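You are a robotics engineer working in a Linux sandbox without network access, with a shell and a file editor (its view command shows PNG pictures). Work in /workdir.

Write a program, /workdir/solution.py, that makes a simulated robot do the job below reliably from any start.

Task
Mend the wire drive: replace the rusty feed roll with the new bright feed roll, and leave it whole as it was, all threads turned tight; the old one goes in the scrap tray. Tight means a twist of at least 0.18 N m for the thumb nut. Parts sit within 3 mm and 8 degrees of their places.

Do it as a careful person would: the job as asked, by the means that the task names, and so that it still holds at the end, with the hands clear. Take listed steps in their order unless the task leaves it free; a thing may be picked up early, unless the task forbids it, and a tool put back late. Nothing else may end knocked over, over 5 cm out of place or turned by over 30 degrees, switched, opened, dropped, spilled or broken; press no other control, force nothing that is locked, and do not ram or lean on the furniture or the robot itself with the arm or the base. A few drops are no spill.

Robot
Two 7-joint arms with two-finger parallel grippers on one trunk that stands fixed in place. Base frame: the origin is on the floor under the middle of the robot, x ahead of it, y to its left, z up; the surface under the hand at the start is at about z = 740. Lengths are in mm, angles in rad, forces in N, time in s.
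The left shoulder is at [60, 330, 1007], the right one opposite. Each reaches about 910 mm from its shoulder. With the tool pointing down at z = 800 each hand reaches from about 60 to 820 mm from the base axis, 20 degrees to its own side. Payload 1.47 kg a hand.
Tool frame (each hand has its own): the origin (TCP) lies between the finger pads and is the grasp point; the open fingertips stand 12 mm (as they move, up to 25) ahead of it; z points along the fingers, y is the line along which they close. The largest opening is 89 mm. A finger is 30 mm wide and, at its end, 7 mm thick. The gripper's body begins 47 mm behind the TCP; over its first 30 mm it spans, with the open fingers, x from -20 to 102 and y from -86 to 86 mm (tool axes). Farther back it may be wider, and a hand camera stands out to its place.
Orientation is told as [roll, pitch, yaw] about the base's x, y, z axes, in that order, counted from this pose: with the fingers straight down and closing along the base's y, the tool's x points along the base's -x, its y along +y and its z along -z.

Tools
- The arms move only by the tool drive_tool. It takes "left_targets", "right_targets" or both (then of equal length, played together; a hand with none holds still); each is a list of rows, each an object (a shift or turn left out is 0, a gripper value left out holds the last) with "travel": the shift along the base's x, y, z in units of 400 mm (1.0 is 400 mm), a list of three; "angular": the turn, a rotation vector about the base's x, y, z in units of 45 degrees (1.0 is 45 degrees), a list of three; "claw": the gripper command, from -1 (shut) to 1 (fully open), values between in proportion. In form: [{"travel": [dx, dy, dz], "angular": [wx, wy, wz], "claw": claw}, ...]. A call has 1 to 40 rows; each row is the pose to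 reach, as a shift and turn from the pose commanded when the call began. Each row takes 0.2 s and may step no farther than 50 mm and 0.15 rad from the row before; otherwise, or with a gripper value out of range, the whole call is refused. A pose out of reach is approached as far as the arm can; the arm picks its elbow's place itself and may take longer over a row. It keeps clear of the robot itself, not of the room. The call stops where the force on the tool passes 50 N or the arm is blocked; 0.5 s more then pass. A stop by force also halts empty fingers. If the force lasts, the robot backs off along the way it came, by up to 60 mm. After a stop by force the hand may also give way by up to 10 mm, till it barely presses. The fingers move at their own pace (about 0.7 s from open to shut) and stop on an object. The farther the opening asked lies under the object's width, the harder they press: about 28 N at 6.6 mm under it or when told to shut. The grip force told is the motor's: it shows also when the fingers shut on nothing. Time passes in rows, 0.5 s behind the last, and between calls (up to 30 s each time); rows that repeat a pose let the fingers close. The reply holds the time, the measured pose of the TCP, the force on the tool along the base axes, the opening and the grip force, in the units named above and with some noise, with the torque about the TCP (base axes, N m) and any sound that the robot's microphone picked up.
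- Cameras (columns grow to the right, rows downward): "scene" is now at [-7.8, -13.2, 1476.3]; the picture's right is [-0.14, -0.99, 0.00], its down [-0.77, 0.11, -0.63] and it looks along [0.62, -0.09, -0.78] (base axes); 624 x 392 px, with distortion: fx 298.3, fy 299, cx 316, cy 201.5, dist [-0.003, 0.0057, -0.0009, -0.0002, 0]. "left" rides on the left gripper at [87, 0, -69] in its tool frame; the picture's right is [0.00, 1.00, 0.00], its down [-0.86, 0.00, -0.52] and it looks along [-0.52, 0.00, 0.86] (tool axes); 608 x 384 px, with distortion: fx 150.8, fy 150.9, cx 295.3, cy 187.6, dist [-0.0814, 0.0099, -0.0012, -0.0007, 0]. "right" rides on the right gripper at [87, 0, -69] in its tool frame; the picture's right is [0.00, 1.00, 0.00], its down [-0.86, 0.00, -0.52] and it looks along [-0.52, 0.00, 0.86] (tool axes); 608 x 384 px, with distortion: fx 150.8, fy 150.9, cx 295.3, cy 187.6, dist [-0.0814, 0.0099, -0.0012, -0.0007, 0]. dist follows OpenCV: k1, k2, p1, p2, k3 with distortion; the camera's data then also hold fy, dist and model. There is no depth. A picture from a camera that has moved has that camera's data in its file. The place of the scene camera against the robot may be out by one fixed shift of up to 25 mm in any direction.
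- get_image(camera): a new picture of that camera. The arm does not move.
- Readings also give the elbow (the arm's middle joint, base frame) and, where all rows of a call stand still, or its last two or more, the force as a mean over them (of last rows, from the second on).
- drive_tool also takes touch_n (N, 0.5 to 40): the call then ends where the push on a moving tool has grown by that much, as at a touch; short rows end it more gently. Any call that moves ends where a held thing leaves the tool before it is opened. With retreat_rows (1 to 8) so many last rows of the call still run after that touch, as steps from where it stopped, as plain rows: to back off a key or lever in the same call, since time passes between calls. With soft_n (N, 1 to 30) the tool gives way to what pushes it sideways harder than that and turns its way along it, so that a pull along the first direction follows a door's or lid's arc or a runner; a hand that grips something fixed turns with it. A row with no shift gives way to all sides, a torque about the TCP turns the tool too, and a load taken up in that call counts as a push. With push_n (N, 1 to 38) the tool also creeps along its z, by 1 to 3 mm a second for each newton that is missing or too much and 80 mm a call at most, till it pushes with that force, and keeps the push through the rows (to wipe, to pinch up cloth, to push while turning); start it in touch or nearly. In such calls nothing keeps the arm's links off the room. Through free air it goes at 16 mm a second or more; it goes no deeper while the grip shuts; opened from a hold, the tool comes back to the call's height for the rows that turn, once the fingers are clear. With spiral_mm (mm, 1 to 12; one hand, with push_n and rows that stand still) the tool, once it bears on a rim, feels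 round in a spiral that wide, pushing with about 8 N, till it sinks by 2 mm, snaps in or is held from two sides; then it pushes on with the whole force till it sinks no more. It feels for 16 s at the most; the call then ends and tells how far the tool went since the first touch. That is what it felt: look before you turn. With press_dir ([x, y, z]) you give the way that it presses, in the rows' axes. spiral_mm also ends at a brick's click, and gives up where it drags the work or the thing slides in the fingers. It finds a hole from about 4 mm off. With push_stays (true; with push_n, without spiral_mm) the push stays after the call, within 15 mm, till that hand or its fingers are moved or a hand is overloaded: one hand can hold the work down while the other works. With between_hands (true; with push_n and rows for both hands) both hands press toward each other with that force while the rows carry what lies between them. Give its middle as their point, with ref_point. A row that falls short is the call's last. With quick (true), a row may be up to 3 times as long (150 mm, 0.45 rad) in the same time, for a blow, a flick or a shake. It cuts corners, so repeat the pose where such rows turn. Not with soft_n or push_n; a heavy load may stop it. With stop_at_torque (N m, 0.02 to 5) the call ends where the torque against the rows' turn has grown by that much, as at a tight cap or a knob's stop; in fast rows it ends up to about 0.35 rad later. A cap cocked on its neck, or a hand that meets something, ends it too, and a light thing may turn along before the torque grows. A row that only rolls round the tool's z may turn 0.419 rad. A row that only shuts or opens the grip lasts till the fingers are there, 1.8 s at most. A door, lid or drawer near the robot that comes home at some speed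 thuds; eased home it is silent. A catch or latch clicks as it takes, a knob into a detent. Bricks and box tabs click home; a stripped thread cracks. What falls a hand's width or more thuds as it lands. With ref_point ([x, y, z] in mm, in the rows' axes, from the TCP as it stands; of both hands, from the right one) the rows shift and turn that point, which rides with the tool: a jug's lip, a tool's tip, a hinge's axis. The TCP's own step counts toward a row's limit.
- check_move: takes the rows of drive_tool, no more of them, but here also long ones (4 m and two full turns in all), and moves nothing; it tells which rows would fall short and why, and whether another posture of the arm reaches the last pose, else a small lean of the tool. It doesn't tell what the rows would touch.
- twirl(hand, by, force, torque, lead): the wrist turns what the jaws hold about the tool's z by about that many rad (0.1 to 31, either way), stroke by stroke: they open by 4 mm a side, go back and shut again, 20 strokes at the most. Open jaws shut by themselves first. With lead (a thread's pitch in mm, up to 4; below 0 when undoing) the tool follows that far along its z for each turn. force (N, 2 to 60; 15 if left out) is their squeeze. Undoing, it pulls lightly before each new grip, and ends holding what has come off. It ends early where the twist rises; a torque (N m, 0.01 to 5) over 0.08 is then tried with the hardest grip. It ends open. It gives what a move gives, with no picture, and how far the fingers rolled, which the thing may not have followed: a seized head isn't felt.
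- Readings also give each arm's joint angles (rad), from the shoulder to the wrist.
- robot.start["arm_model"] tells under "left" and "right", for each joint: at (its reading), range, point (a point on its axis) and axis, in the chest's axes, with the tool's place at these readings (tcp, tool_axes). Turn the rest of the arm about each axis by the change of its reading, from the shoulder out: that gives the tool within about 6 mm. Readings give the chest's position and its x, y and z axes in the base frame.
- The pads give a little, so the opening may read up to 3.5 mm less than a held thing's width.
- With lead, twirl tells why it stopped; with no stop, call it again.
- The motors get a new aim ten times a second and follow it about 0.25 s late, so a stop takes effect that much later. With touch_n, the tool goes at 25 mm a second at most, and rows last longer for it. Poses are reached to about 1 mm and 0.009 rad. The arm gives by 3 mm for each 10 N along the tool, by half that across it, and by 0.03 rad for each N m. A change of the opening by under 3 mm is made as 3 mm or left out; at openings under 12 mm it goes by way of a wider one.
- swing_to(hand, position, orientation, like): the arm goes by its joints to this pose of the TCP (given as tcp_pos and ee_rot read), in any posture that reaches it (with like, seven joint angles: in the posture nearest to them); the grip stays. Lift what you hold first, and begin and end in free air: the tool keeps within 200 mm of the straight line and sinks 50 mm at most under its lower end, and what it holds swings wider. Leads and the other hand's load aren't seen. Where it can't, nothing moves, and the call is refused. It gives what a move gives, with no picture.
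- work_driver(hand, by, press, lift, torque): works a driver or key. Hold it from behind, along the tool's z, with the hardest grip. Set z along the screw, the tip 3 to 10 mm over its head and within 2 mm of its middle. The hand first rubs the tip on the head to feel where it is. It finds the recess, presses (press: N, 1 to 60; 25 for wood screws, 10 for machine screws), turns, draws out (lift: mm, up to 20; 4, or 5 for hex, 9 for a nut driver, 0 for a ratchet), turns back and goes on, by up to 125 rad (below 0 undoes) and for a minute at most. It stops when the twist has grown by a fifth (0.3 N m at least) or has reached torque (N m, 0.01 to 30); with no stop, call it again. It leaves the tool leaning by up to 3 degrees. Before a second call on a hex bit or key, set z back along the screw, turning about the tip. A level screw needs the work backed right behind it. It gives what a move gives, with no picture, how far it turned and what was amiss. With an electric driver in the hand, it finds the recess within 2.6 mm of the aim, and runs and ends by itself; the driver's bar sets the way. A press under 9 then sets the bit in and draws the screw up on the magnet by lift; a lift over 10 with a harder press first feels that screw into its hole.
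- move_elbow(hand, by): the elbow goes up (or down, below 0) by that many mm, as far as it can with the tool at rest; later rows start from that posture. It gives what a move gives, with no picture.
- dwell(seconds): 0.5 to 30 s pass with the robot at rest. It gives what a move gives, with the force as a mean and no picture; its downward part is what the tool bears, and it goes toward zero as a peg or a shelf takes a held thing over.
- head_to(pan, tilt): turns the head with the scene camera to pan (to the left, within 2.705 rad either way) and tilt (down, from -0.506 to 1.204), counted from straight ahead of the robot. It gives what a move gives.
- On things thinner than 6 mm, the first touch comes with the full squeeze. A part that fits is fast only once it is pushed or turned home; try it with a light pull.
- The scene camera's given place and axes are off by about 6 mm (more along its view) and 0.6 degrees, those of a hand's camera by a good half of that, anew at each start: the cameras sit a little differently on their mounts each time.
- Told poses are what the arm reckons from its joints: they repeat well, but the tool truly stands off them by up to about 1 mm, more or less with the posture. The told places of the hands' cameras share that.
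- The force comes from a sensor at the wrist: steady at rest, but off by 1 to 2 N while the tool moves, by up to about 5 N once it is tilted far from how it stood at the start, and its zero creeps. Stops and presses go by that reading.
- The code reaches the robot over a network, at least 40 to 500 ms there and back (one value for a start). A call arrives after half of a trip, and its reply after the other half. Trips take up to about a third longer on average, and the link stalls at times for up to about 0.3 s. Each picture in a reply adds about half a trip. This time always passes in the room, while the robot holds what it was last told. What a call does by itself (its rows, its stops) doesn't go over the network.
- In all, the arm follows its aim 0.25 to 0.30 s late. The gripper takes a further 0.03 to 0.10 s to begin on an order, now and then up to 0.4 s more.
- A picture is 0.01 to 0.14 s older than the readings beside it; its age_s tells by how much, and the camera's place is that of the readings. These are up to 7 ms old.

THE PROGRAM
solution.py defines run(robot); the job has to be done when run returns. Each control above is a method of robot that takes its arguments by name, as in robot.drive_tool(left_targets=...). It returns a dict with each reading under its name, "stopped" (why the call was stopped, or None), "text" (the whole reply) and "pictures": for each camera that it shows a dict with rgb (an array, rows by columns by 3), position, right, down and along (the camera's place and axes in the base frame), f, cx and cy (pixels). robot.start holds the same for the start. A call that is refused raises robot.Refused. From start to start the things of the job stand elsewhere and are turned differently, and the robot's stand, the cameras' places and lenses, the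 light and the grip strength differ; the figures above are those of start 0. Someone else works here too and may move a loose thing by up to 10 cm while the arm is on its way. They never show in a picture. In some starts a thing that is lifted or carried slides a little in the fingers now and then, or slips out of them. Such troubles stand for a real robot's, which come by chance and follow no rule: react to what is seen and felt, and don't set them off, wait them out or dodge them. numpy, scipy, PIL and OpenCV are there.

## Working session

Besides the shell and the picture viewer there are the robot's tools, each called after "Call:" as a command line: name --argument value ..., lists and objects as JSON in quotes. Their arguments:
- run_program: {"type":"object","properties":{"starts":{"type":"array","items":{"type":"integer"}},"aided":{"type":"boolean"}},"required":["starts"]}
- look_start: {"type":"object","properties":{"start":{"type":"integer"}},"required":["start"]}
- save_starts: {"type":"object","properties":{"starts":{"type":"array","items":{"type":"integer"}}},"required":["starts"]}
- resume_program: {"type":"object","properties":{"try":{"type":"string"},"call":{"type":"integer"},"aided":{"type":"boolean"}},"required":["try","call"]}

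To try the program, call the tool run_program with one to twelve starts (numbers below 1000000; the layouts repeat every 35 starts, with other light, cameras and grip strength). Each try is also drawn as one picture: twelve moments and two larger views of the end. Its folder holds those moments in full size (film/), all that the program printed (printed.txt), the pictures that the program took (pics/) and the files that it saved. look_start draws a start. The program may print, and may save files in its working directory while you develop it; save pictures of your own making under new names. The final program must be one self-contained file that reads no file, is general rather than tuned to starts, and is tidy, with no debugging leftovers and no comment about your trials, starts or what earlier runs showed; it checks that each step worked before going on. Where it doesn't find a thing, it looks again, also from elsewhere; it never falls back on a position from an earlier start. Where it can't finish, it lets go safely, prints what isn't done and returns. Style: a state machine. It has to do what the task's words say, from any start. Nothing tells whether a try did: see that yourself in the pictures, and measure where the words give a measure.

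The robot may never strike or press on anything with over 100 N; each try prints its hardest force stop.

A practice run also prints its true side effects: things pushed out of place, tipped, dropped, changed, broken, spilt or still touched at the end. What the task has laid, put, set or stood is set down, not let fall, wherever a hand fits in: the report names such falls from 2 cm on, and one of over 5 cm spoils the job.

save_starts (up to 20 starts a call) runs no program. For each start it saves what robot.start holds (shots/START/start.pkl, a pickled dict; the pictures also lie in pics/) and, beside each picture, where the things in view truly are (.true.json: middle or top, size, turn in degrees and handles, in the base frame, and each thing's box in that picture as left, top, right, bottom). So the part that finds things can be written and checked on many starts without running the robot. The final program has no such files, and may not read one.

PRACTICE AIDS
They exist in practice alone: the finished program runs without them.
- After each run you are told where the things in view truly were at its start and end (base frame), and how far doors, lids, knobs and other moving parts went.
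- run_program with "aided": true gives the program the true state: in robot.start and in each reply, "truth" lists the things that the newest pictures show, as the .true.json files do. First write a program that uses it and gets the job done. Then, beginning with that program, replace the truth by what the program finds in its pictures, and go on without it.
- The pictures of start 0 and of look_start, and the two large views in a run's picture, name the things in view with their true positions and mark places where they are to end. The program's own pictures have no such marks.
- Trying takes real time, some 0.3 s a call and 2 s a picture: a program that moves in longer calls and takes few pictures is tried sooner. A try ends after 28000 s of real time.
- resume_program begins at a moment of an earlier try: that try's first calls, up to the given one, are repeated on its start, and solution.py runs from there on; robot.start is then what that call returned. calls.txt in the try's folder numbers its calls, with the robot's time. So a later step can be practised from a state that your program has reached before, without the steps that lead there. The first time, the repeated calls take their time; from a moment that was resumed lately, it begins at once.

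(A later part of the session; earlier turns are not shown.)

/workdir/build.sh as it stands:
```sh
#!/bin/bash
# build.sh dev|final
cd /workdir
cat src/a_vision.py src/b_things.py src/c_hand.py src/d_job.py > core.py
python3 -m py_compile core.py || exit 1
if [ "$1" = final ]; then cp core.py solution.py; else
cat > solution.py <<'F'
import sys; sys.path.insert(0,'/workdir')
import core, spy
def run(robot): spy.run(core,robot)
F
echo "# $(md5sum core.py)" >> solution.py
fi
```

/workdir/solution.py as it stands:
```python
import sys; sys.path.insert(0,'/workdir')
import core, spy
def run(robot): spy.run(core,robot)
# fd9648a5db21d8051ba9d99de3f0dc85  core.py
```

```bash
cd /workdir && sed -n 1,400p src/d_job.py
```

```text
# -------------------------------------------------------------------------------------- the job

PITCH = 1.25 / (2 * np.pi)      # of the nuts' thread, for each rad
THREAD = 38                     # rad from a nut's first turn until it is tight
TIGHT = 0.30                    # N m aimed at
TIGHT_ENOUGH = 0.22             # N m: what the task asks, and the sensor's noise
LOOK_HEIGHT = 55                # above the grasp, for the last look at a part
PORCH = -105                    # x in front of the drive where parts are raised and lowered
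STEEPEST = 1.05                 # pitch at which the hand still clears the table
TRIES = 14                      # troubles and rescues put up with for each part


class State(Enum):
    LOCATE = auto()
    SURVEY = auto()
    GAUGE = auto()
    NEXT = auto()
    UNSCREW = auto()
    TAKE_OFF = auto()
    LAY = auto()
    SCRAP = auto()
    FIND = auto()
    PICK = auto()
    SEAT = auto()
    SCREW = auto()
    SNAP = auto()
    RECOVER = auto()
    SEARCH = auto()
    RESCUE = auto()
    DRAG = auto()
    SET_DOWN = auto()
    GIVE_UP = auto()
    FINISH = auto()
    END = auto()


@dataclass(frozen=True)
class Grasp:
    """A way to get at a part that lies astray."""
    cost: float
    tcp: np.ndarray
    yaw: float
    pitch: float
    opening: float = 0.0    # with none, the fingertips come down on top of the part
    turn: float = 0.0       # that the hand can give the part, toward upright

    @property
    def axis(self):
        return attitude(self.yaw, pitched(self.yaw, self.pitch)).apply([0, 0, -1])

    @property
    def start(self):
        """The point in free air from which the tool advances."""
        return self.tcp + self.axis * max(TABLE + 155 - self.tcp[2], 50) / self.axis[2]


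class Job:
    """The state machine. Each state is the method of its name, which returns the next state."""

    def __init__(self, robot):
        self.link = Link(robot)
        self.hands = [Hand(self.link, 'left'), Hand(self.link, 'right')]
        self.worker = self.hand = self.hands[0]     # the hand that works on the drive, and the one in use
        self.drive = self.tray = None               # their poses
        self.guard = Part('finger guard', GUARD, (GUARD_X, 0))
        self.nuts = [Part(f'{side} thumb nut', NUT, (0, y)) for side, y in zip(('left', 'right'), AXLES)]
        self.parts = [self.guard, *self.nuts]
        self.steps = None                           # (part, where it has to go) still to do, once surveyed
        self.righting = (0.0, 0.0)                  # pitch and sideways lean for setting down a part held askew
        self.bad_spots = []
        self.felt_axles = {}
        self.troubles = Counter()                   # for each part

    def run(self):
        state = State.LOCATE
        while state is not State.END:
            try:
                state = getattr(self, state.name.lower())()
            except Trouble as trouble:
                print(f'{state.name}: {trouble}')
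                self.troubles[self.part] += 1
                if isinstance(trouble, Dropped):
                    self.lose(self.hand.load)
                    self.hand.load = None
                state = State.RECOVER if self.tries < TRIES else State.GIVE_UP if self.tries < TRIES + 3 else State.END
        self.report()

    def report(self):
        if self.steps is None:
            print('Not done: the drive was not made out, and nothing was touched.')
        for part, goal in self.steps or ():
            print(f'Not done: getting the {part.name} {goal.value}; it is {part.place.value}.')

    # Where things are.

    @property
    def part(self):
        return self.steps[0][0] if self.steps else None

    @property
    def goal(self):
        return self.steps[0][1]

    @property
    def tries(self):
        return self.troubles[self.part]

    def home(self, part):
        """The pose of a part's place on the drive."""
        return np.append(self.drive[:2] + turned(part.home, self.drive[2]), self.drive[2])

    def lose(self, part):
        """Note that a part is somewhere under the fingers."""
        hand = self.hand
        middle = (hand.position + FINGER * hand.axis)[:2] + hand.load_offset(hand.yaw)
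        part.place, part.pose, part.misses = Place.LOST, np.append(middle, hand.yaw + hand.hold[2]), []

    def obstacles(self, but=None):
        """All that stands on the table in front of the leaflet."""
        boxes = [box.at(self.drive, TABLE) for box in DRIVE_BODY] + [box.at(self.tray, TABLE) for box in TRAY_BODY]
        for part in self.parts:
            if part is not but and part.place in (Place.DRIVE, Place.FITTED):
                boxes += [box.at(self.home(part), TABLE + part.kind.seat) for box in part.kind.body]
            elif part is not but and part.place is Place.TABLE:
                boxes += [box.at(part.pose, TABLE) for box in part.kind.body]
        return boxes

    def surroundings(self, but=None):
        return self.obstacles(but) + [box.at(self.drive, TABLE) for box in LEAFLET]

    def sightings(self, views, part, centre, half, anyhow=False):
        """Where the views show a part upright on the table, or lying anyhow on anything; best first."""
        kind, others, table = part.kind, self.surroundings(but=part), TABLE_TOP.at(self.drive, TABLE)
        rests, areas = kind.rests[:1], [(centre, (half, half), (TABLE,))]
        if anyhow:
            rests, areas = kind.rests, [(centre, (half, half), (TABLE, TABLE + 6)), *self.ledges(part, centre, half)]

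        def supports(pose, z):
            """The height of what is right under it, in a list that is empty if it cannot lie there."""
            near = [(box.distance(pose), box.top - z) for box in (table, *others)]
            if any(away < 0.3 * kind.body[0].size_x and rise > 7 + max(away, 0) for away, rise in near):
                return []
            return sorted(z + min(rise, 0) for away, rise in near if away < 0.3 * kind.length and -9 < rise < 7)[-1:]
        found = []
        for rest, (middle, extent, heights) in product(rests, areas):
            peaks = detect(views, rest.blobs, middle, extent, heights, part.pose[2] + np.array(rest.yaws), others,
                           3 if kind is GUARD else 2)
            found += [Sighting(score * 0.8 ** part.missed_at(pose), rest, pose, floor)
                      for score, pose, z in peaks for floor in supports(pose, z)]
        return sorted(found, key=lambda sighting: -sighting.score)

    def ledges(self, part, centre, half):
        """The parts of a square where something could lie above the table: (middle, extent, heights)."""
        depth = 55 if part.kind is BRIGHT_ROLL else 85      # the pressure rollers at the back look just like it
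        tops = [(self.drive + [depth - 60, 0, 0], (depth, 115), np.arange(88 if part is self.guard else 60, 110, 7))]
        if self.guard.place is Place.TABLE:
            tops.append((self.guard.pose, (100, 100), np.array([GUARD.body[0].top])))
        for middle, extent, heights in tops:
            low = np.maximum(middle[:2] - extent, np.subtract(centre[:2], half))
            high = np.minimum(middle[:2] + extent, np.add(centre[:2], half))
            if (low < high).all():
                yield (low + high) / 2, (high - low) / 2, TABLE + heights

    def find_tray(self):
        """Measure the tray's pose from above. Returns how far it has been moved."""
        view = self.hand.look()
        trays = detect([view], TRAY_BLOBS, self.tray, (150, 150), yaws=np.arange(-3, 3) * np.pi / 6, step=3)
        if not trays or trays[0][0] < 0.7:
            raise Trouble('the scrap tray is not where it was')
        pose = fit([view], lambda pose: [[('red', TRAY.at(pose, TABLE))]], trays[0][1],
                   np.array([10, 10, 0.3]), (8, 4, 2))[0]
        moved, self.tray = gap(pose, self.tray), pose
        return moved

    def settle_drive(self):
        """Correct the drive's pose by where its axles have been felt."""
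        if len(self.felt_axles) == 2:
            left, right = (self.felt_axles[nut] for nut in self.nuts)
            self.drive = np.append((left + right) / 2, np.arctan2(right[0] - left[0], left[1] - right[1]))

    # Getting about.

    def route(self, start, point, z, yaw, opening):
        """Poses that lead the hand in use over all that is in its way to a point, and to a height if one is given.

        A load is kept low. The wrist turns at the end that is farther from the leaflet.
        """
        hand, here, there = self.hand, start[[0, 1, 3]], np.append(point[:2], yaw)
        if gap(here, there) < 15 and abs(yaw - start[3]) < 0.2 and not hand.lean.round(1).any():
            return [start, np.insert(there, 2, z or start[2])]
        boxes, cruise = hand_boxes(opening), TABLE + 85
        if hand.load:
            boxes, cruise = (*boxes, hand.load_box), TABLE - hand.load_box.foot + 25
        on_the_way = np.clip(yaw - start[3], *np.array([-0.14, 0.14]) * (1 + gap(here, there) / 45))
        legs = [here, here, there, there]
        if here[0] < there[0]:
            legs[1] = np.append(here[:2], yaw - on_the_way)
        else:
            legs[2] = np.append(there[:2], here[2] + on_the_way)
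        obstacles = self.obstacles()
        cruise = max(cruise, *(passing_height(boxes, a, b, obstacles) for a, b in zip(legs, legs[1:])))
        heights = [cruise] * 4 if hand.load else [max(cruise, start[2])] * 2 + [max(cruise, z)] * 2
        poses = [np.append(hand.within_reach(leg, height), leg[2]) for leg, height in zip(legs, heights)]
        return poses + [np.insert(there, 2, z or cruise)]

    def travel(self, point, z, yaw, opening=None):
        hand = self.hand
        hand.follow(self.route(hand.pose, point, z, yaw, max(hand.width, opening or 0)), opening)

    def bring(self, pose, z, yaw):
        """Take the held part's middle over a pose; it passes to and from the drive by its front."""
        hand, deck = self.hand, DECK.at(self.drive)
        point, poses = pose[:2] - hand.load_offset(yaw), [hand.pose]
        leaving, entering = deck.distance(hand.aim) < 0, deck.distance(point) < 0
        if leaving != entering:
            porch = self.drive[:2] + turned([PORCH, hand.load.home[1]], self.drive[2])
            poses = self.route(hand.pose, porch, None, hand.yaw if leaving else yaw, hand.width)
        hand.follow(poses + self.route(poses[-1], point, z, yaw, hand.width))

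    def look_round(self, point, z):
        """Views of a point from four sides, from a height or from as near it as is safe."""
        hand, views = self.hand, []
        stand = hand.within_reach(np.clip(point[:2], [330, -np.inf], [self.drive[0], np.inf]), max(z, TABLE + 180))
        z = max(z, passing_height(hand_boxes(89), [*stand[:2], 0], [*stand[:2], 2 * np.pi], self.obstacles()))
        yaws = hand.middle_yaw(stand) + (np.arange(4) - 1.5) * QUARTER
        for yaw in yaws if hand.yaw < yaws.mean() else yaws[::-1]:
            self.travel(stand, z, yaw, 89)
            views.append(hand.look())
        return views

    def inspect(self, point, z):
        """Look round a point with the hand that suits it, calibrating that hand's camera first if need be."""
        self.use(self.hand_for(point, self.worker))
        if not self.hand.mount.any():
            _, mount, quality = calibrate(self.look_round(self.drive, TABLE + 190), self.drive, (PLATE_OUTLINE,))
            if quality > 0.7:
                self.hand.mount = mount
        return self.look_round(point, z)

    def use(self, hand):
        """Change to a hand, or let the one in use unwind its shoulder if it needs to."""
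        if hand is not self.hand or (hand.twisted and not hand.load):
            self.withdraw()
            self.hand = hand

    def withdraw(self):
        """Take the hand in use clear of the work and park it."""
        hand = self.hand
        if not hand.parked:
            try:
                self.travel((420, 280 * hand.side), 960, hand.side * QUARTER)
                hand.park()
            except Trouble:
                if hand.aim[2] < TABLE + 165:
                    raise
                hand.line(hand.aim + [-10, 0, 30])
                hand.park()

    def hand_for(self, point, wanted):
        """The wanted hand if it serves the point, else the one that reaches it best."""
        return wanted if wanted.serves(point) else max(self.hands, key=lambda hand: hand.spare_reach(point))

    def hand_for_goal(self):
        return self.hand_for(self.tray, self.worker) if self.goal is Place.TRAY else self.worker

    # Choosing grasps and spots.

    def opening_for(self, part):
        """The opening for taking a part from the table."""
        return part.kind.opening + 10

    def plan_pick(self, part):
        """The yaw at which the hand in use best takes an upright part from the table, and its room there.

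        A long part is taken so that it goes back the same way round, if the wrist allows it.
        """
        hand, kind = self.hand, part.kind
        usual, tcp = hand.side * QUARTER, np.append(part.pose[:2], TABLE + kind.hang)
        if kind.round:
            costs = {usual + turn: 2 * abs(turn) for turn in np.arange(-24, 25) * np.pi / 12}
        else:
            costs = {usual + wrapped(part.pose[2]) + halves * np.pi: 5 * (halves % 2) for halves in range(-2, 3)}
        obstacles = self.surroundings(but=part)
        rooms = {yaw: clearance(hand_points(self.opening_for(part), tcp, yaw), obstacles)
                 for yaw in costs if hand.can_turn_to(yaw, tcp)}
        return max(rooms.items(), key=lambda entry: min(entry[1], 15) - costs[entry[0]])

    def grasps(self, seen):
        """The ways in which the hand in use could take a part that lies astray, or else drag it."""
        rest, middle = seen.rest, self.hand.middle_yaw(seen.pose)
        pitches = {0.0, 0.3, -0.3, 0.6, -0.6, min(0.0, STEEPEST - rest.turn)}
        for repeat, about, pitch in product(range(rest.alike), (np.pi, 0), pitches):
            frame = seen.pose[2] + 2 * np.pi * repeat / rest.alike
            yaw = middle + wrapped(frame + about + QUARTER * (not rest.turn) - middle)
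            turn = rest.turn if about and pitch + rest.turn < STEEPEST + 0.01 else 0
            grip = np.append(seen.pose[:2] + turned(rest.grip[:2], frame), seen.z + rest.grip[2])
            for shift, bite, slack in product((0, 8, -8), (BITE, 2), (16, 9)):
                tcp = grip + attitude(yaw, pitched(yaw, pitch)).apply([shift, 0, FINGER - bite])
                cost = (2 * (turn < rest.turn) + abs(pitch) + 0.1 * abs(yaw - middle)
                        + 0.05 * abs(shift) + 0.2 * (BITE - bite) + 0.1 * (16 - slack))
                yield Grasp(cost, tcp, yaw, pitch, rest.width + slack, turn)
        top = np.append(seen.pose[:2], seen.z + rest.grip[2])
        for yaw, pitch in product(seen.pose[2] + np.array(fan(8, 2 * np.pi)), pitches):
            yaw = middle + wrapped(yaw - middle)
            tcp = top + attitude(yaw, pitched(yaw, pitch)).apply([0, 0, FINGER])
            yield Grasp(7 + abs(pitch) + 0.1 * abs(yaw - middle), tcp, yaw, pitch)

    def plan_rescue(self, part):
        """The grasp that is best by its cost and by the room that it leaves the hand."""
        hand, best, merit = self.hand, None, -9
        obstacles = [box for box in self.surroundings(but=part) if box.distance(part.pose) < 250]
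        obstacles.append(TABLE_TOP.at(self.drive, TABLE))
        for grasp in sorted(self.grasps(part.seen), key=lambda grasp: grasp.cost):
            if 4 - grasp.cost <= merit:
                break
            if hand.can_turn_to(grasp.yaw, grasp.tcp) and hand.reaches(grasp.start, grasp.axis):
                room = min(clearance(hand_points(grasp.opening, grasp.tcp, grasp.yaw, grasp.pitch), obstacles), 4)
                if room - grasp.cost > merit:
                    best, merit = grasp, room - grasp.cost
        if best is None:
            raise Trouble(f'the fingers have no room at the {part.name}')
        return best

    def room_at(self, part, pose):
        """How far a part on the table keeps from other things, seen or lost, and from the way to the drive."""
        lane = Box(100, 110, 0, 5, 30, x=PORCH).at(self.drive, TABLE)
        lost = [disc(220, 0, 5).at(other.pose, TABLE) for other in self.parts if other.place is Place.LOST]
        rim = lifted(part.kind.body[0].at(pose).outline(15)[0], TABLE)
        return clearance(rim, [*self.surroundings(but=part), *self.bad_spots, *lost, lane])

    def free_spot(self, part, points, margin=55):
        """The nearest pose on the table for the held part, with room for it and for points round it.

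        The hand that takes it next has to get there too.
        """
        obstacles, hands = self.surroundings(but=part), {self.hand, self.hand_for_goal()}
        spots = self.drive[:2] + turned(grid((-170, 0), (180, 380), 15).reshape(-1, 2), self.drive[2])

        def effort(spot):
            cramp = sum(max(hand.spare_reach(spot) - 280, 0) for hand in hands)
            return gap(spot, self.hand.aim) + 4 * cramp
        for spot in sorted(spots, key=effort):
            pose = np.append(spot, self.drive[2])
            if (all(hand.serves(spot) and 30 < hand.spare_reach(spot) < 430 for hand in hands)
                    and self.room_at(part, pose) > margin and clearance(points + [*spot, 0], obstacles) > 15):
                return pose
        if margin > 25:
            return self.free_spot(part, points, margin - 15)
        raise Trouble(f'there is no free spot for the {part.name}')

    # Working on the drive.

    def take_hold(self, part):
        """Lower the open hand round a part that is on the drive, and shut it."""
        hand, kind, home = self.hand, part.kind, self.home(part)
        z = TABLE + kind.seat + kind.hang
        self.travel(home, TABLE + max(kind.seat + kind.height, 116) + 34, home[2] + hand.side * QUARTER, kind.opening)
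        hand.steady(home)
        if hand.feel_to(z, 6) and hand.position[2] > z + 2:
            raise Trouble(f'the fingers met something above the {part.name}')
        hand.grasp(part, (0, 0, home[2] - hand.yaw))

    def lift_off(self, part):
        hand, kind = self.hand, part.kind
        if hand.feel_to(TABLE + kind.seat + kind.hang + kind.entry + 6, 15):
            hand.feel_to(TABLE + kind.seat + kind.hang, 4)
            hand.release(Place.DRIVE)
            raise Trouble(f'the {part.name} does not come off')
        return State.NEXT

    def holds(self):
        """Whether the held part resists a light pull."""
        hand = self.hand
        start, idle = hand.aim, hand.push
        hand.line(start + [0, 0, 3.5], rest=3)
        holds = idle - hand.push > 2.5 and hand.position[2] < start[2] + 2.5
        hand.line(start)
        return holds

    def regrip(self, yaw):
        """Open, turn the wrist to a yaw, and shut on the nut again."""
        hand, nut = self.hand, self.part
        hand.release(Place.DRIVE)
        hand.roll_to(yaw)
        hand.grasp(nut, (0, 0, 0))

    def tighten(self):
        """Turn the held nut on in small steps while its twist grows. Returns the greatest twist."""
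        hand, twists = self.hand, []
        self.regrip(np.mean(hand.wrist_limits()))
        idle = hand.reading('ft_torque')[2]
        while len(twists) < 14 and sum(twist >= TIGHT for twist in twists) < 2:
            hand.drive([row(turn=-0.08)], turn=-0.08)
            twists.append(hand.reading('ft_torque')[2] - idle)
        return max(twists)

    # The states of the job.
```

```bash
cd /workdir && sed -n 400,800p src/d_job.py
```

```text
    def locate(self):
        """Find the drive and the tray roughly, with the scene camera."""
        self.link.call('dwell', seconds=0.5)
        for hand in self.hands:
            hand.park()
        self.drive = self.tray = None
        for aim in (None, (0, 0.85), (-0.4, 0.85), (0.4, 0.85), (0, 1.1)):
            if aim:
                self.link.call('head_to', pan=aim[0], tilt=aim[1])
            views = [View(self.link.picture('scene'))]
            drives = detect(views, DRIVE_BLOBS, (600, 0), (300, 450), yaws=np.arange(-5, 6) / 10, step=4)
            trays = detect(views, TRAY_BLOBS, (550, 0), (330, 600), step=4)
            if drives and drives[0][0] > 0.8:
                self.drive = drives[0][1]
            if trays and trays[0][0] > 0.8:
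                self.tray = trays[0][1]
            if self.drive is not None and self.tray is not None:
                self.worker = self.hand = max(self.hands, key=lambda hand: hand.spare_reach(self.drive))
                return State.SURVEY
        raise Trouble('the drive or the scrap tray is not to be seen')

    def survey(self):
        """Look at the drive from all sides: its exact pose, which roll is rusty, where the new one lies."""
        hand, side = self.hand, self.hand.side
        stand = self.drive[:2] + [(-15, 0), (-50, 40), (-50, -40)][self.tries % 3]
        self.travel(hand.within_reach(stand, TABLE + 200), TABLE + 200, self.drive[2] + 0.2 * side, 89)
        views = [hand.look()]
        drives = detect(views, DRIVE_BLOBS, self.drive, (90, 90), yaws=self.drive[2] + np.arange(-6, 7) / 25)
        if not drives or drives[0][0] < 0.8:
            raise Trouble('the hand camera does not see the drive')
        self.drive = drives[0][1]
        for quarters, x, y in ((0.1, -60, -40), (1, -8, 0), (2, -8, 0), (3, -8, 0)):
            self.travel(self.drive[:2] + turned([x, y * side], self.drive[2]), TABLE + 190,
                        self.drive[2] + quarters * side * QUARTER)
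            views.append(hand.look())
        self.drive, hand.mount, quality = calibrate(views, self.drive, (PLATE_OUTLINE, HANDLE_OUTLINE))
        if quality < 0.78 - 0.03 * self.tries:
            raise Trouble('the pictures of the drive do not agree')

        def rustiness(y):
            front = lifted(self.drive[:2] + turned(grid((-17, y), (1, 7), 1), self.drive[2]), TABLE + 77)
            return sum(view.channel('rust', front).mean() for view in views[:2])
        sound_y, rusty_y = sorted(AXLES, key=rustiness)
        if rustiness(rusty_y) < 0.1 + 2 * rustiness(sound_y):
            raise Trouble('neither roll looks rusty')
        cover = [self.guard, *self.nuts, Part('axle bridge', BRIDGE, (0, 0)), Part('spacer', SPACER, (0, rusty_y))]
        rusty = Part('rusty roll', RUSTY_ROLL, (0, rusty_y))
        new = Part('new roll', BRIGHT_ROLL, (0, rusty_y), Place.LOST, self.drive - [150, 0, 0])
        self.parts = [*cover, Part('sound roll', BRIGHT_ROLL, (0, sound_y)), Part('its spacer', SPACER, (0, sound_y)),
                      rusty, new]
        seen = self.sightings(views, new, new.pose, 400)
        if seen and seen[0].score > 0.8:
            new.place, new.pose = Place.TABLE, seen[0].pose
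        self.steps = ([(part, Place.TABLE) for part in [new, *cover]] + [(rusty, Place.TRAY)]
                      + [(part, Place.FITTED) for part in [new, *reversed(cover)]])
        return State.GAUGE

    def gauge(self):
        """Touch the guard's handle with the shut fingertips, to learn how far their told height is off."""
        hand, home = self.hand, self.home(self.guard)
        z = TABLE + GUARD.seat + GUARD.height + FINGER
        self.travel(home, z + 18, home[2] + hand.side * QUARTER, 0)
        if not hand.feel_to(z - 12, 3) or abs(hand.position[2] - z) > 8:
            raise Trouble('the fingertips did not meet the handle where they should')
        offset = np.array([0, 0, hand.position[2] - z])
        hand.offset, hand.aim = offset, hand.aim - offset
        hand.line(hand.aim + [0, 0, 9])
        return State.NEXT

    def next(self):
        """Decide what the first open step needs now."""
        part, goal = self.steps[0]
        if part.place is goal:
            print(f'The {part.name} is {goal.value}.')
            self.steps.pop(0)
            return State.NEXT if self.steps else State.FINISH
        if self.tries >= TRIES:
            return State.GIVE_UP
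        if part.place is Place.DRIVE:
            return State.UNSCREW if part.kind is NUT else State.TAKE_OFF
        if part.place is not Place.HAND:
            return {Place.TABLE: State.FIND, Place.ASTRAY: State.RESCUE, Place.LOST: State.SEARCH}[part.place]
        if goal is Place.TABLE or self.hand is not self.hand_for_goal():
            return State.LAY
        return State.SCRAP if goal is Place.TRAY else State.SEAT

    def take_off(self):
        self.use(self.worker)
        self.take_hold(self.part)
        return self.lift_off(self.part)

    def unscrew(self):
        """Centre on a nut by two grips at right angles, turn it until it is free, and lift it off."""
        self.use(self.worker)
        hand, nut = self.hand, self.part
        self.take_hold(nut)
        if nut not in self.felt_axles:
            first, across = hand.position[:2], turned([0, 1], hand.yaw)
            self.regrip(hand.yaw + hand.side * QUARTER)
            self.felt_axles[nut] = hand.position[:2] + across * np.dot(first - hand.position[:2], across)
            self.settle_drive()
        hand.line(np.append(self.felt_axles[nut], hand.aim[2]))
        for _ in range(14):
            low, high = hand.wrist_limits()
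            self.regrip(low)
            rise = (high - low) * PITCH
            rows = turning_rows(high - low, rise)
            hand.drive(rows + rows[-1:] * 2, (0, 0, rise), high - low)
            if not self.holds():
                return self.lift_off(nut)
        hand.release(Place.DRIVE)
        raise Trouble(f'the {nut.name} does not come loose')

    def lay(self):
        """Set the held part down on the table."""
        hand, part, kind = self.hand, self.part, self.part.kind
        yaw, z = self.drive[2] + hand.side * QUARTER, TABLE + kind.hang
        if kind.round:
            yaw = np.clip(yaw, hand.yaw - 0.6, hand.yaw + 0.6)
        yaws = (yaw, *(self.drive[2] + user.side * QUARTER for user in {hand, self.hand_for_goal()}))
        pose = self.free_spot(part, np.vstack([hand_points(kind.opening, [0, 0, z], each) for each in yaws]))
        self.bring(pose, z + 25, yaw)
        if not hand.feel_to(z - 8, 3) or hand.position[2] > z + 8:
            self.bad_spots.append(disc(30, 0, 15).at(pose, TABLE))
            hand.askew, self.righting = True, (0.0, 0.0)
            raise Trouble(f'the {part.name} did not meet the table where it should')
        part.pose, part.misses = np.append(hand.position[:2] + hand.load_offset(yaw), yaw + hand.hold[2]), []
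        hand.release(Place.TABLE)
        return State.NEXT

    def scrap(self):
        """Set the held roll down in the middle of the tray."""
        hand, roll = self.hand, self.part
        yaw, z = hand.side * QUARTER, TABLE + TRAY_FLOOR + roll.kind.hang
        self.bring(self.tray, TABLE + 160, yaw)
        if self.find_tray() > 20 or self.hand_for_goal() is not hand:
            return State.NEXT
        self.bring(self.tray, z + 35, yaw + wrapped(self.tray[2], QUARTER))
        if not hand.feel_to(z - 8, 3) or hand.position[2] > z + 10:
            raise Trouble('the roll did not meet the floor of the tray')
        self.lose(roll)
        hand.release(Place.LOST)
        hand.go(np.append(hand.aim[:2], TABLE + 130))
        if self.find_tray() < 15:
            roll.place = Place.TRAY
        return State.NEXT

    def find(self):
        """Look at a part on the table from close above, following it if it has been moved."""
        part, kind = self.part, self.part.kind
        for _ in range(5):
            self.use(self.hand_for(part.pose, self.hand_for_goal()))
            yaw, room = self.plan_pick(part)
            z = TABLE + kind.hang + LOOK_HEIGHT
            if room < 3 or self.hand.spare_reach(part.pose) < 0:
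                break
            self.travel(part.pose, z, yaw, self.opening_for(part))
            views = [self.hand.look()]
            seen = [sighting for sighting in self.sightings(views, part, part.pose, 130) if sighting.score > 0.5]
            if not seen:
                break
            pose = min(seen, key=lambda sighting: gap(sighting.pose, part.pose) - 100 * sighting.score).pose
            exact, _, quality = measure(views, kind, pose, TABLE)
            pose = exact if quality > 0.45 else pose
            shift, turn = gap(pose, part.pose), 0 if kind.round else abs(pose[2] - part.pose[2])
            if shift > 1.5 or turn > 0.03:
                part.pose = pose
            if shift < 12 and turn < 0.12:
                return State.PICK
        part.place = Place.LOST
        raise Trouble(f'the {part.name} does not lie as it did')

    def pick(self):
        hand, part = self.hand, self.part
        kind, z = part.kind, TABLE + part.kind.hang
        yaw = hand.yaw if kind.round else hand.yaw + wrapped(part.pose[2] + QUARTER - hand.yaw, np.pi)
        self.travel(part.pose, TABLE + kind.height + 32, yaw)
        part.place = Place.LOST
        part.misses.append(part.pose)
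        if hand.feel_to(z, 5) and hand.position[2] > z + 2:
            raise Trouble(f'the fingers met something above the {part.name}')
        hand.grasp(part, (turned(part.pose[:2] - hand.position[:2], -yaw)[0], 0, part.pose[2] - yaw))
        return State.NEXT

    def seat(self):
        """Lower the held part onto its axle or pins, feeling round where it bears on them."""
        hand, part = self.hand, self.part
        kind, home = part.kind, self.home(part)
        z = TABLE + kind.seat + kind.hang
        self.bring(home, z + kind.entry + 10, home[2] + hand.side * QUARTER)
        z += kind.proud
        hand.steady(home[:2] - hand.load_offset(hand.yaw))
        for _ in range(3):
            hand.feel_to(z - 6, 4)
            if hand.position[2] < z + 2.2:
                break
            hand.press(7, spiral_mm=5)
            hand.take_reading(hand.yaw)
            hand.level()
        if hand.position[2] > z + 4.5:
            raise Trouble(f'the {part.name} does not go into place')
        if kind is NUT:
            return State.SCREW
        if kind is GUARD:
            return State.SNAP
        hand.release(Place.FITTED)
        return State.NEXT

    def screw(self):
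        """Start the seated nut on its thread, run it down and tighten it."""
        hand, nut = self.hand, self.part
        for _ in range(3):
            low, high = hand.wrist_limits()
            total = hand.yaw - low
            hand.press(4, turning_rows(-total), -total)
            if self.holds():
                break
            hand.drive(turning_rows(high - low), turn=high - low, stop_at_torque=0.1)
        else:
            raise Trouble(f'the {nut.name} does not take its thread')
        hand.line(np.append(self.felt_axles[nut], hand.aim[2]))
        twist = 0
        while twist < TIGHT_ENOUGH and total < 2 * THREAD:
            low, high = hand.wrist_limits()
            self.regrip(high)
            sink = (low - high) * PITCH
            stopped = hand.drive(turning_rows(low - high, sink), (0, 0, sink), low - high, stop_at_torque=0.15)
            total += high - hand.yaw
            if stopped:
                twist = self.tighten()
        print(f'The {nut.name} was turned by {total:.0f} rad, with {twist:.2f} N m at the end.')
        if twist < TIGHT_ENOUGH or total < 0.8 * THREAD:
            hand.release(Place.DRIVE)
            raise Trouble(f'the {nut.name} is not tight on the bridge')
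        hand.release(Place.FITTED)
        return State.NEXT

    def snap(self):
        """Press the seated guard until it snaps onto its pins."""
        hand = self.hand
        for force in (32, 35, 38):
            if 'snap' in hand.press(force, [row()] * 12) or self.holds():
                hand.release(Place.FITTED)
                return State.NEXT
        raise Trouble('the guard does not snap home')

    def finish(self):
        if self.drive is not None and self.tray is not None:
            self.withdraw()
        return State.END

    # The states for when something has gone wrong.

    def recover(self):
        """Get the hand free after a trouble, to try the step again."""
        hand, part = self.hand, self.part
        if not self.steps:
            return State.LOCATE if self.steps is None else State.FINISH
        if not hand.load and hand.width < part.kind.upright.width:
            hand.grip(part.kind.opening)
        above = hand.within_reach(hand.aim, np.clip(TABLE + 170, hand.aim[2], hand.aim[2] + 60))
        if hand.feel(above, 15) and hand.load:
            self.lose(part)
            hand.release(Place.LOST)
            return State.RECOVER
        return State.NEXT if not hand.load else State.SET_DOWN if hand.askew else State.LAY

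    def search(self):
        """Feel for a lost part on its axle if it was lost there, else look for it, farther and farther afield."""
        part, home, guard = self.part, self.home(self.part), self.guard
        if gap(part.pose, home) < 40 and not part.misses:
            part.misses.append(home)
            return State.UNSCREW if part.kind is NUT else State.TAKE_OFF
        stations = [self.drive[:2] + step for step in product((-50, -270), (0, 270, -270, 520, -520))]
        found, looked = [], []
        for count, station in enumerate([part.pose, *sorted(stations, key=lambda point: gap(point, part.pose))]):
            for glimpse in self.sightings(self.inspect(station, TABLE + 200), part, station, 230, True)[:5]:
                if glimpse.score > 0.4 and all(gap(glimpse.pose, point) > 30 for point in looked):
                    looked.append(glimpse.pose)
                    views = self.inspect(glimpse.pose, glimpse.z + part.kind.height + 75)
                    found += [self.examine(views, part, seen)
                              for seen in self.sightings(views, part, glimpse.pose, 35, True)[:3]]
                    found.sort(key=lambda seen: -seen.score)
                    if found and found[0].score > 0.85:
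                        return self.take_note(part, found[0])
            if found and found[0].score > max(0.55, 0.7 - 0.04 * count):
                return self.take_note(part, found[0])
            if guard.place is Place.TABLE and GUARD.body[0].at(guard.pose).distance(part.pose) < 110:
                break
        else:
            print(f'The {part.name} is not to be seen.')
            self.troubles[part] += TRIES // 3
        if guard.place is Place.TABLE:      # it may hide the part, so it is moved aside
            part.pose = np.append(guard.pose[:2], part.pose[2])
            self.steps[:0] = [(guard, Place.HAND), (guard, Place.TABLE)]
        return State.NEXT

    def examine(self, views, part, seen):
        """Check a part that seems to lie flat by its outlines; a nut's rim is lower when it is upside down."""
        if seen.rest is not part.kind.upright:
            return seen
        pose, z, quality = measure(views, part.kind, seen.pose, seen.z, 6)
        seen = replace(seen, score=seen.score * (0.5 + 0.6 * quality))
        if quality < 0.5:
            return seen
        if part.kind is NUT and z < TABLE - NUT_RIM.foot / 2:
            return replace(seen, rest=NUT_HEADLONG, pose=pose, z=TABLE)
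        return replace(seen, pose=pose, z=z)

    def take_note(self, part, seen):
        """Note where and how a lost part has been found."""
        yaw = part.pose[2] + wrapped(seen.pose[2] - part.pose[2], np.pi)
        part.pose, part.seen, part.place = np.append(seen.pose[:2], yaw), seen, Place.ASTRAY
        self.use(self.hand_for(seen.pose, self.hand))
        upright = seen.rest is part.kind.upright and not part.missed_at(seen.pose)
        if part.kind is NUT:        # only the worker's camera is exact enough to tell which way up it is
            upright &= self.hand is self.worker
        if self.goal is Place.TRAY and TRAY.at(self.tray).distance(seen.pose) < -10:
            part.place = Place.TRAY
        elif upright and self.plan_pick(part)[1] > 8:
            if self.goal is not Place.TABLE or self.room_at(part, seen.pose) > 10:
                part.place = Place.TABLE
        return State.NEXT

    def rescue(self):
        """Take up a part that lies astray."""
        hand, part, seen = self.hand, self.part, self.part.seen
        part.place = Place.LOST
        part.misses.append(seen.pose)
        self.troubles[part] += 1
        grasp = self.plan_rescue(part)
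        self.travel(hand.within_reach(grasp.start, grasp.start[2]), grasp.start[2], grasp.yaw, grasp.opening)
        hand.go(grasp.start, lean=pitched(grasp.yaw, grasp.pitch))
        touched = hand.feel(grasp.tcp, 4)
        if not grasp.opening:
            return State.DRAG
        if touched and np.linalg.norm(hand.position - grasp.tcp) > 9:
            raise Trouble(f'the fingers met something above the {part.name}')
        across = turned(seen.pose[:2] - grasp.tcp[:2], -grasp.yaw)[1]
        hand.grasp(part, (0, across, -np.pi if part.kind.round else part.pose[2] - grasp.yaw), askew=True)
        on_edge = not seen.rest.turn and not part.kind.round and hand.width < part.kind.upright.width - 8
        self.righting = (grasp.pitch + grasp.turn, 0.45 * on_edge)
        if hand.feel(grasp.start, 10):
            self.lose(part)
            hand.release(Place.LOST)
            part.misses.append(seen.pose)
            raise Trouble(f'the {part.name} is caught')
        return State.SET_DOWN

    def drag(self):
        """Draw a part out into the open, under the shut fingertips."""
        hand, part = self.hand, self.part
        rim = lifted(part.kind.body[0].at(part.pose).outline(15)[0], part.seen.z)
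        ways = [np.append(turned([60, 0], angle), 0) for angle in fan(12, 2 * np.pi)]
        way = max(ways, key=lambda way: clearance(rim + way, self.surroundings(but=part)))
        hand.press(5, [row(share * way) for share in np.linspace(0, 1, 13)], press_dir=[0, 0, -1])
        part.pose, part.misses = part.pose + way, []
        hand.feel(hand.aim - 50 * hand.axis, 10)
        return State.NEXT

    def set_down(self):
        """Put a part that is held askew on a free spot, turned as far toward upright as the hand allows."""
        hand, part = self.hand, self.part
        pitch, tip = self.righting
        yaw = hand.middle_yaw(hand.aim) - 1.3 * hand.side        # leaning sideways keeps the wrist bent
        low = np.append(-hand.load_offset(yaw), TABLE + FINGER)
        toppled = disc(part.kind.length + 30, TABLE, TABLE + 1).hull()
        pose = self.free_spot(part, np.vstack([hand_points(60, low, yaw, pitch), toppled]))
        self.bring(pose, TABLE - hand.load_box.foot + 25, yaw)
        hand.go(hand.aim, lean=turned([tip, pitch], yaw))
        hand.feel_to(TABLE + 15, 3)
        self.lose(part)
        hand.release(Place.LOST)
        hand.feel(hand.aim - 50 * hand.axis + [0, 0, 10], 10)
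        return State.NEXT

    def give_up(self):
        """Let go of a held part on whatever is under it, and raise the hand."""
        hand = self.hand
        if hand.load:
            hand.feel_to(TABLE + 15, 3)
            hand.release(Place.LOST)
        if not hand.parked:
            hand.feel(hand.within_reach(hand.aim, max(hand.aim[2], TABLE + 170)), 15)
        return State.FINISH


def run(robot):
    Job(robot).run()
```

```bash
cd /workdir && cp -r src src_v7 && ./build.sh final && awk 'length>120' solution.py | wc -l && wc -l solution.py && grep -n "open(\|import " solution.py && python3 -m pyflakes solution.py 2>&1 | head
```

```text
0
1653 solution.py
7:from collections import Counter
8:from dataclasses import dataclass, field, replace
9:from enum import Enum, auto
10:from functools import lru_cache
11:from itertools import product
13:import cv2
14:import numpy as np
15:from scipy.optimize import least_squares
16:from scipy.spatial.transform import Rotation
python3.13: No module named pyflakes
```

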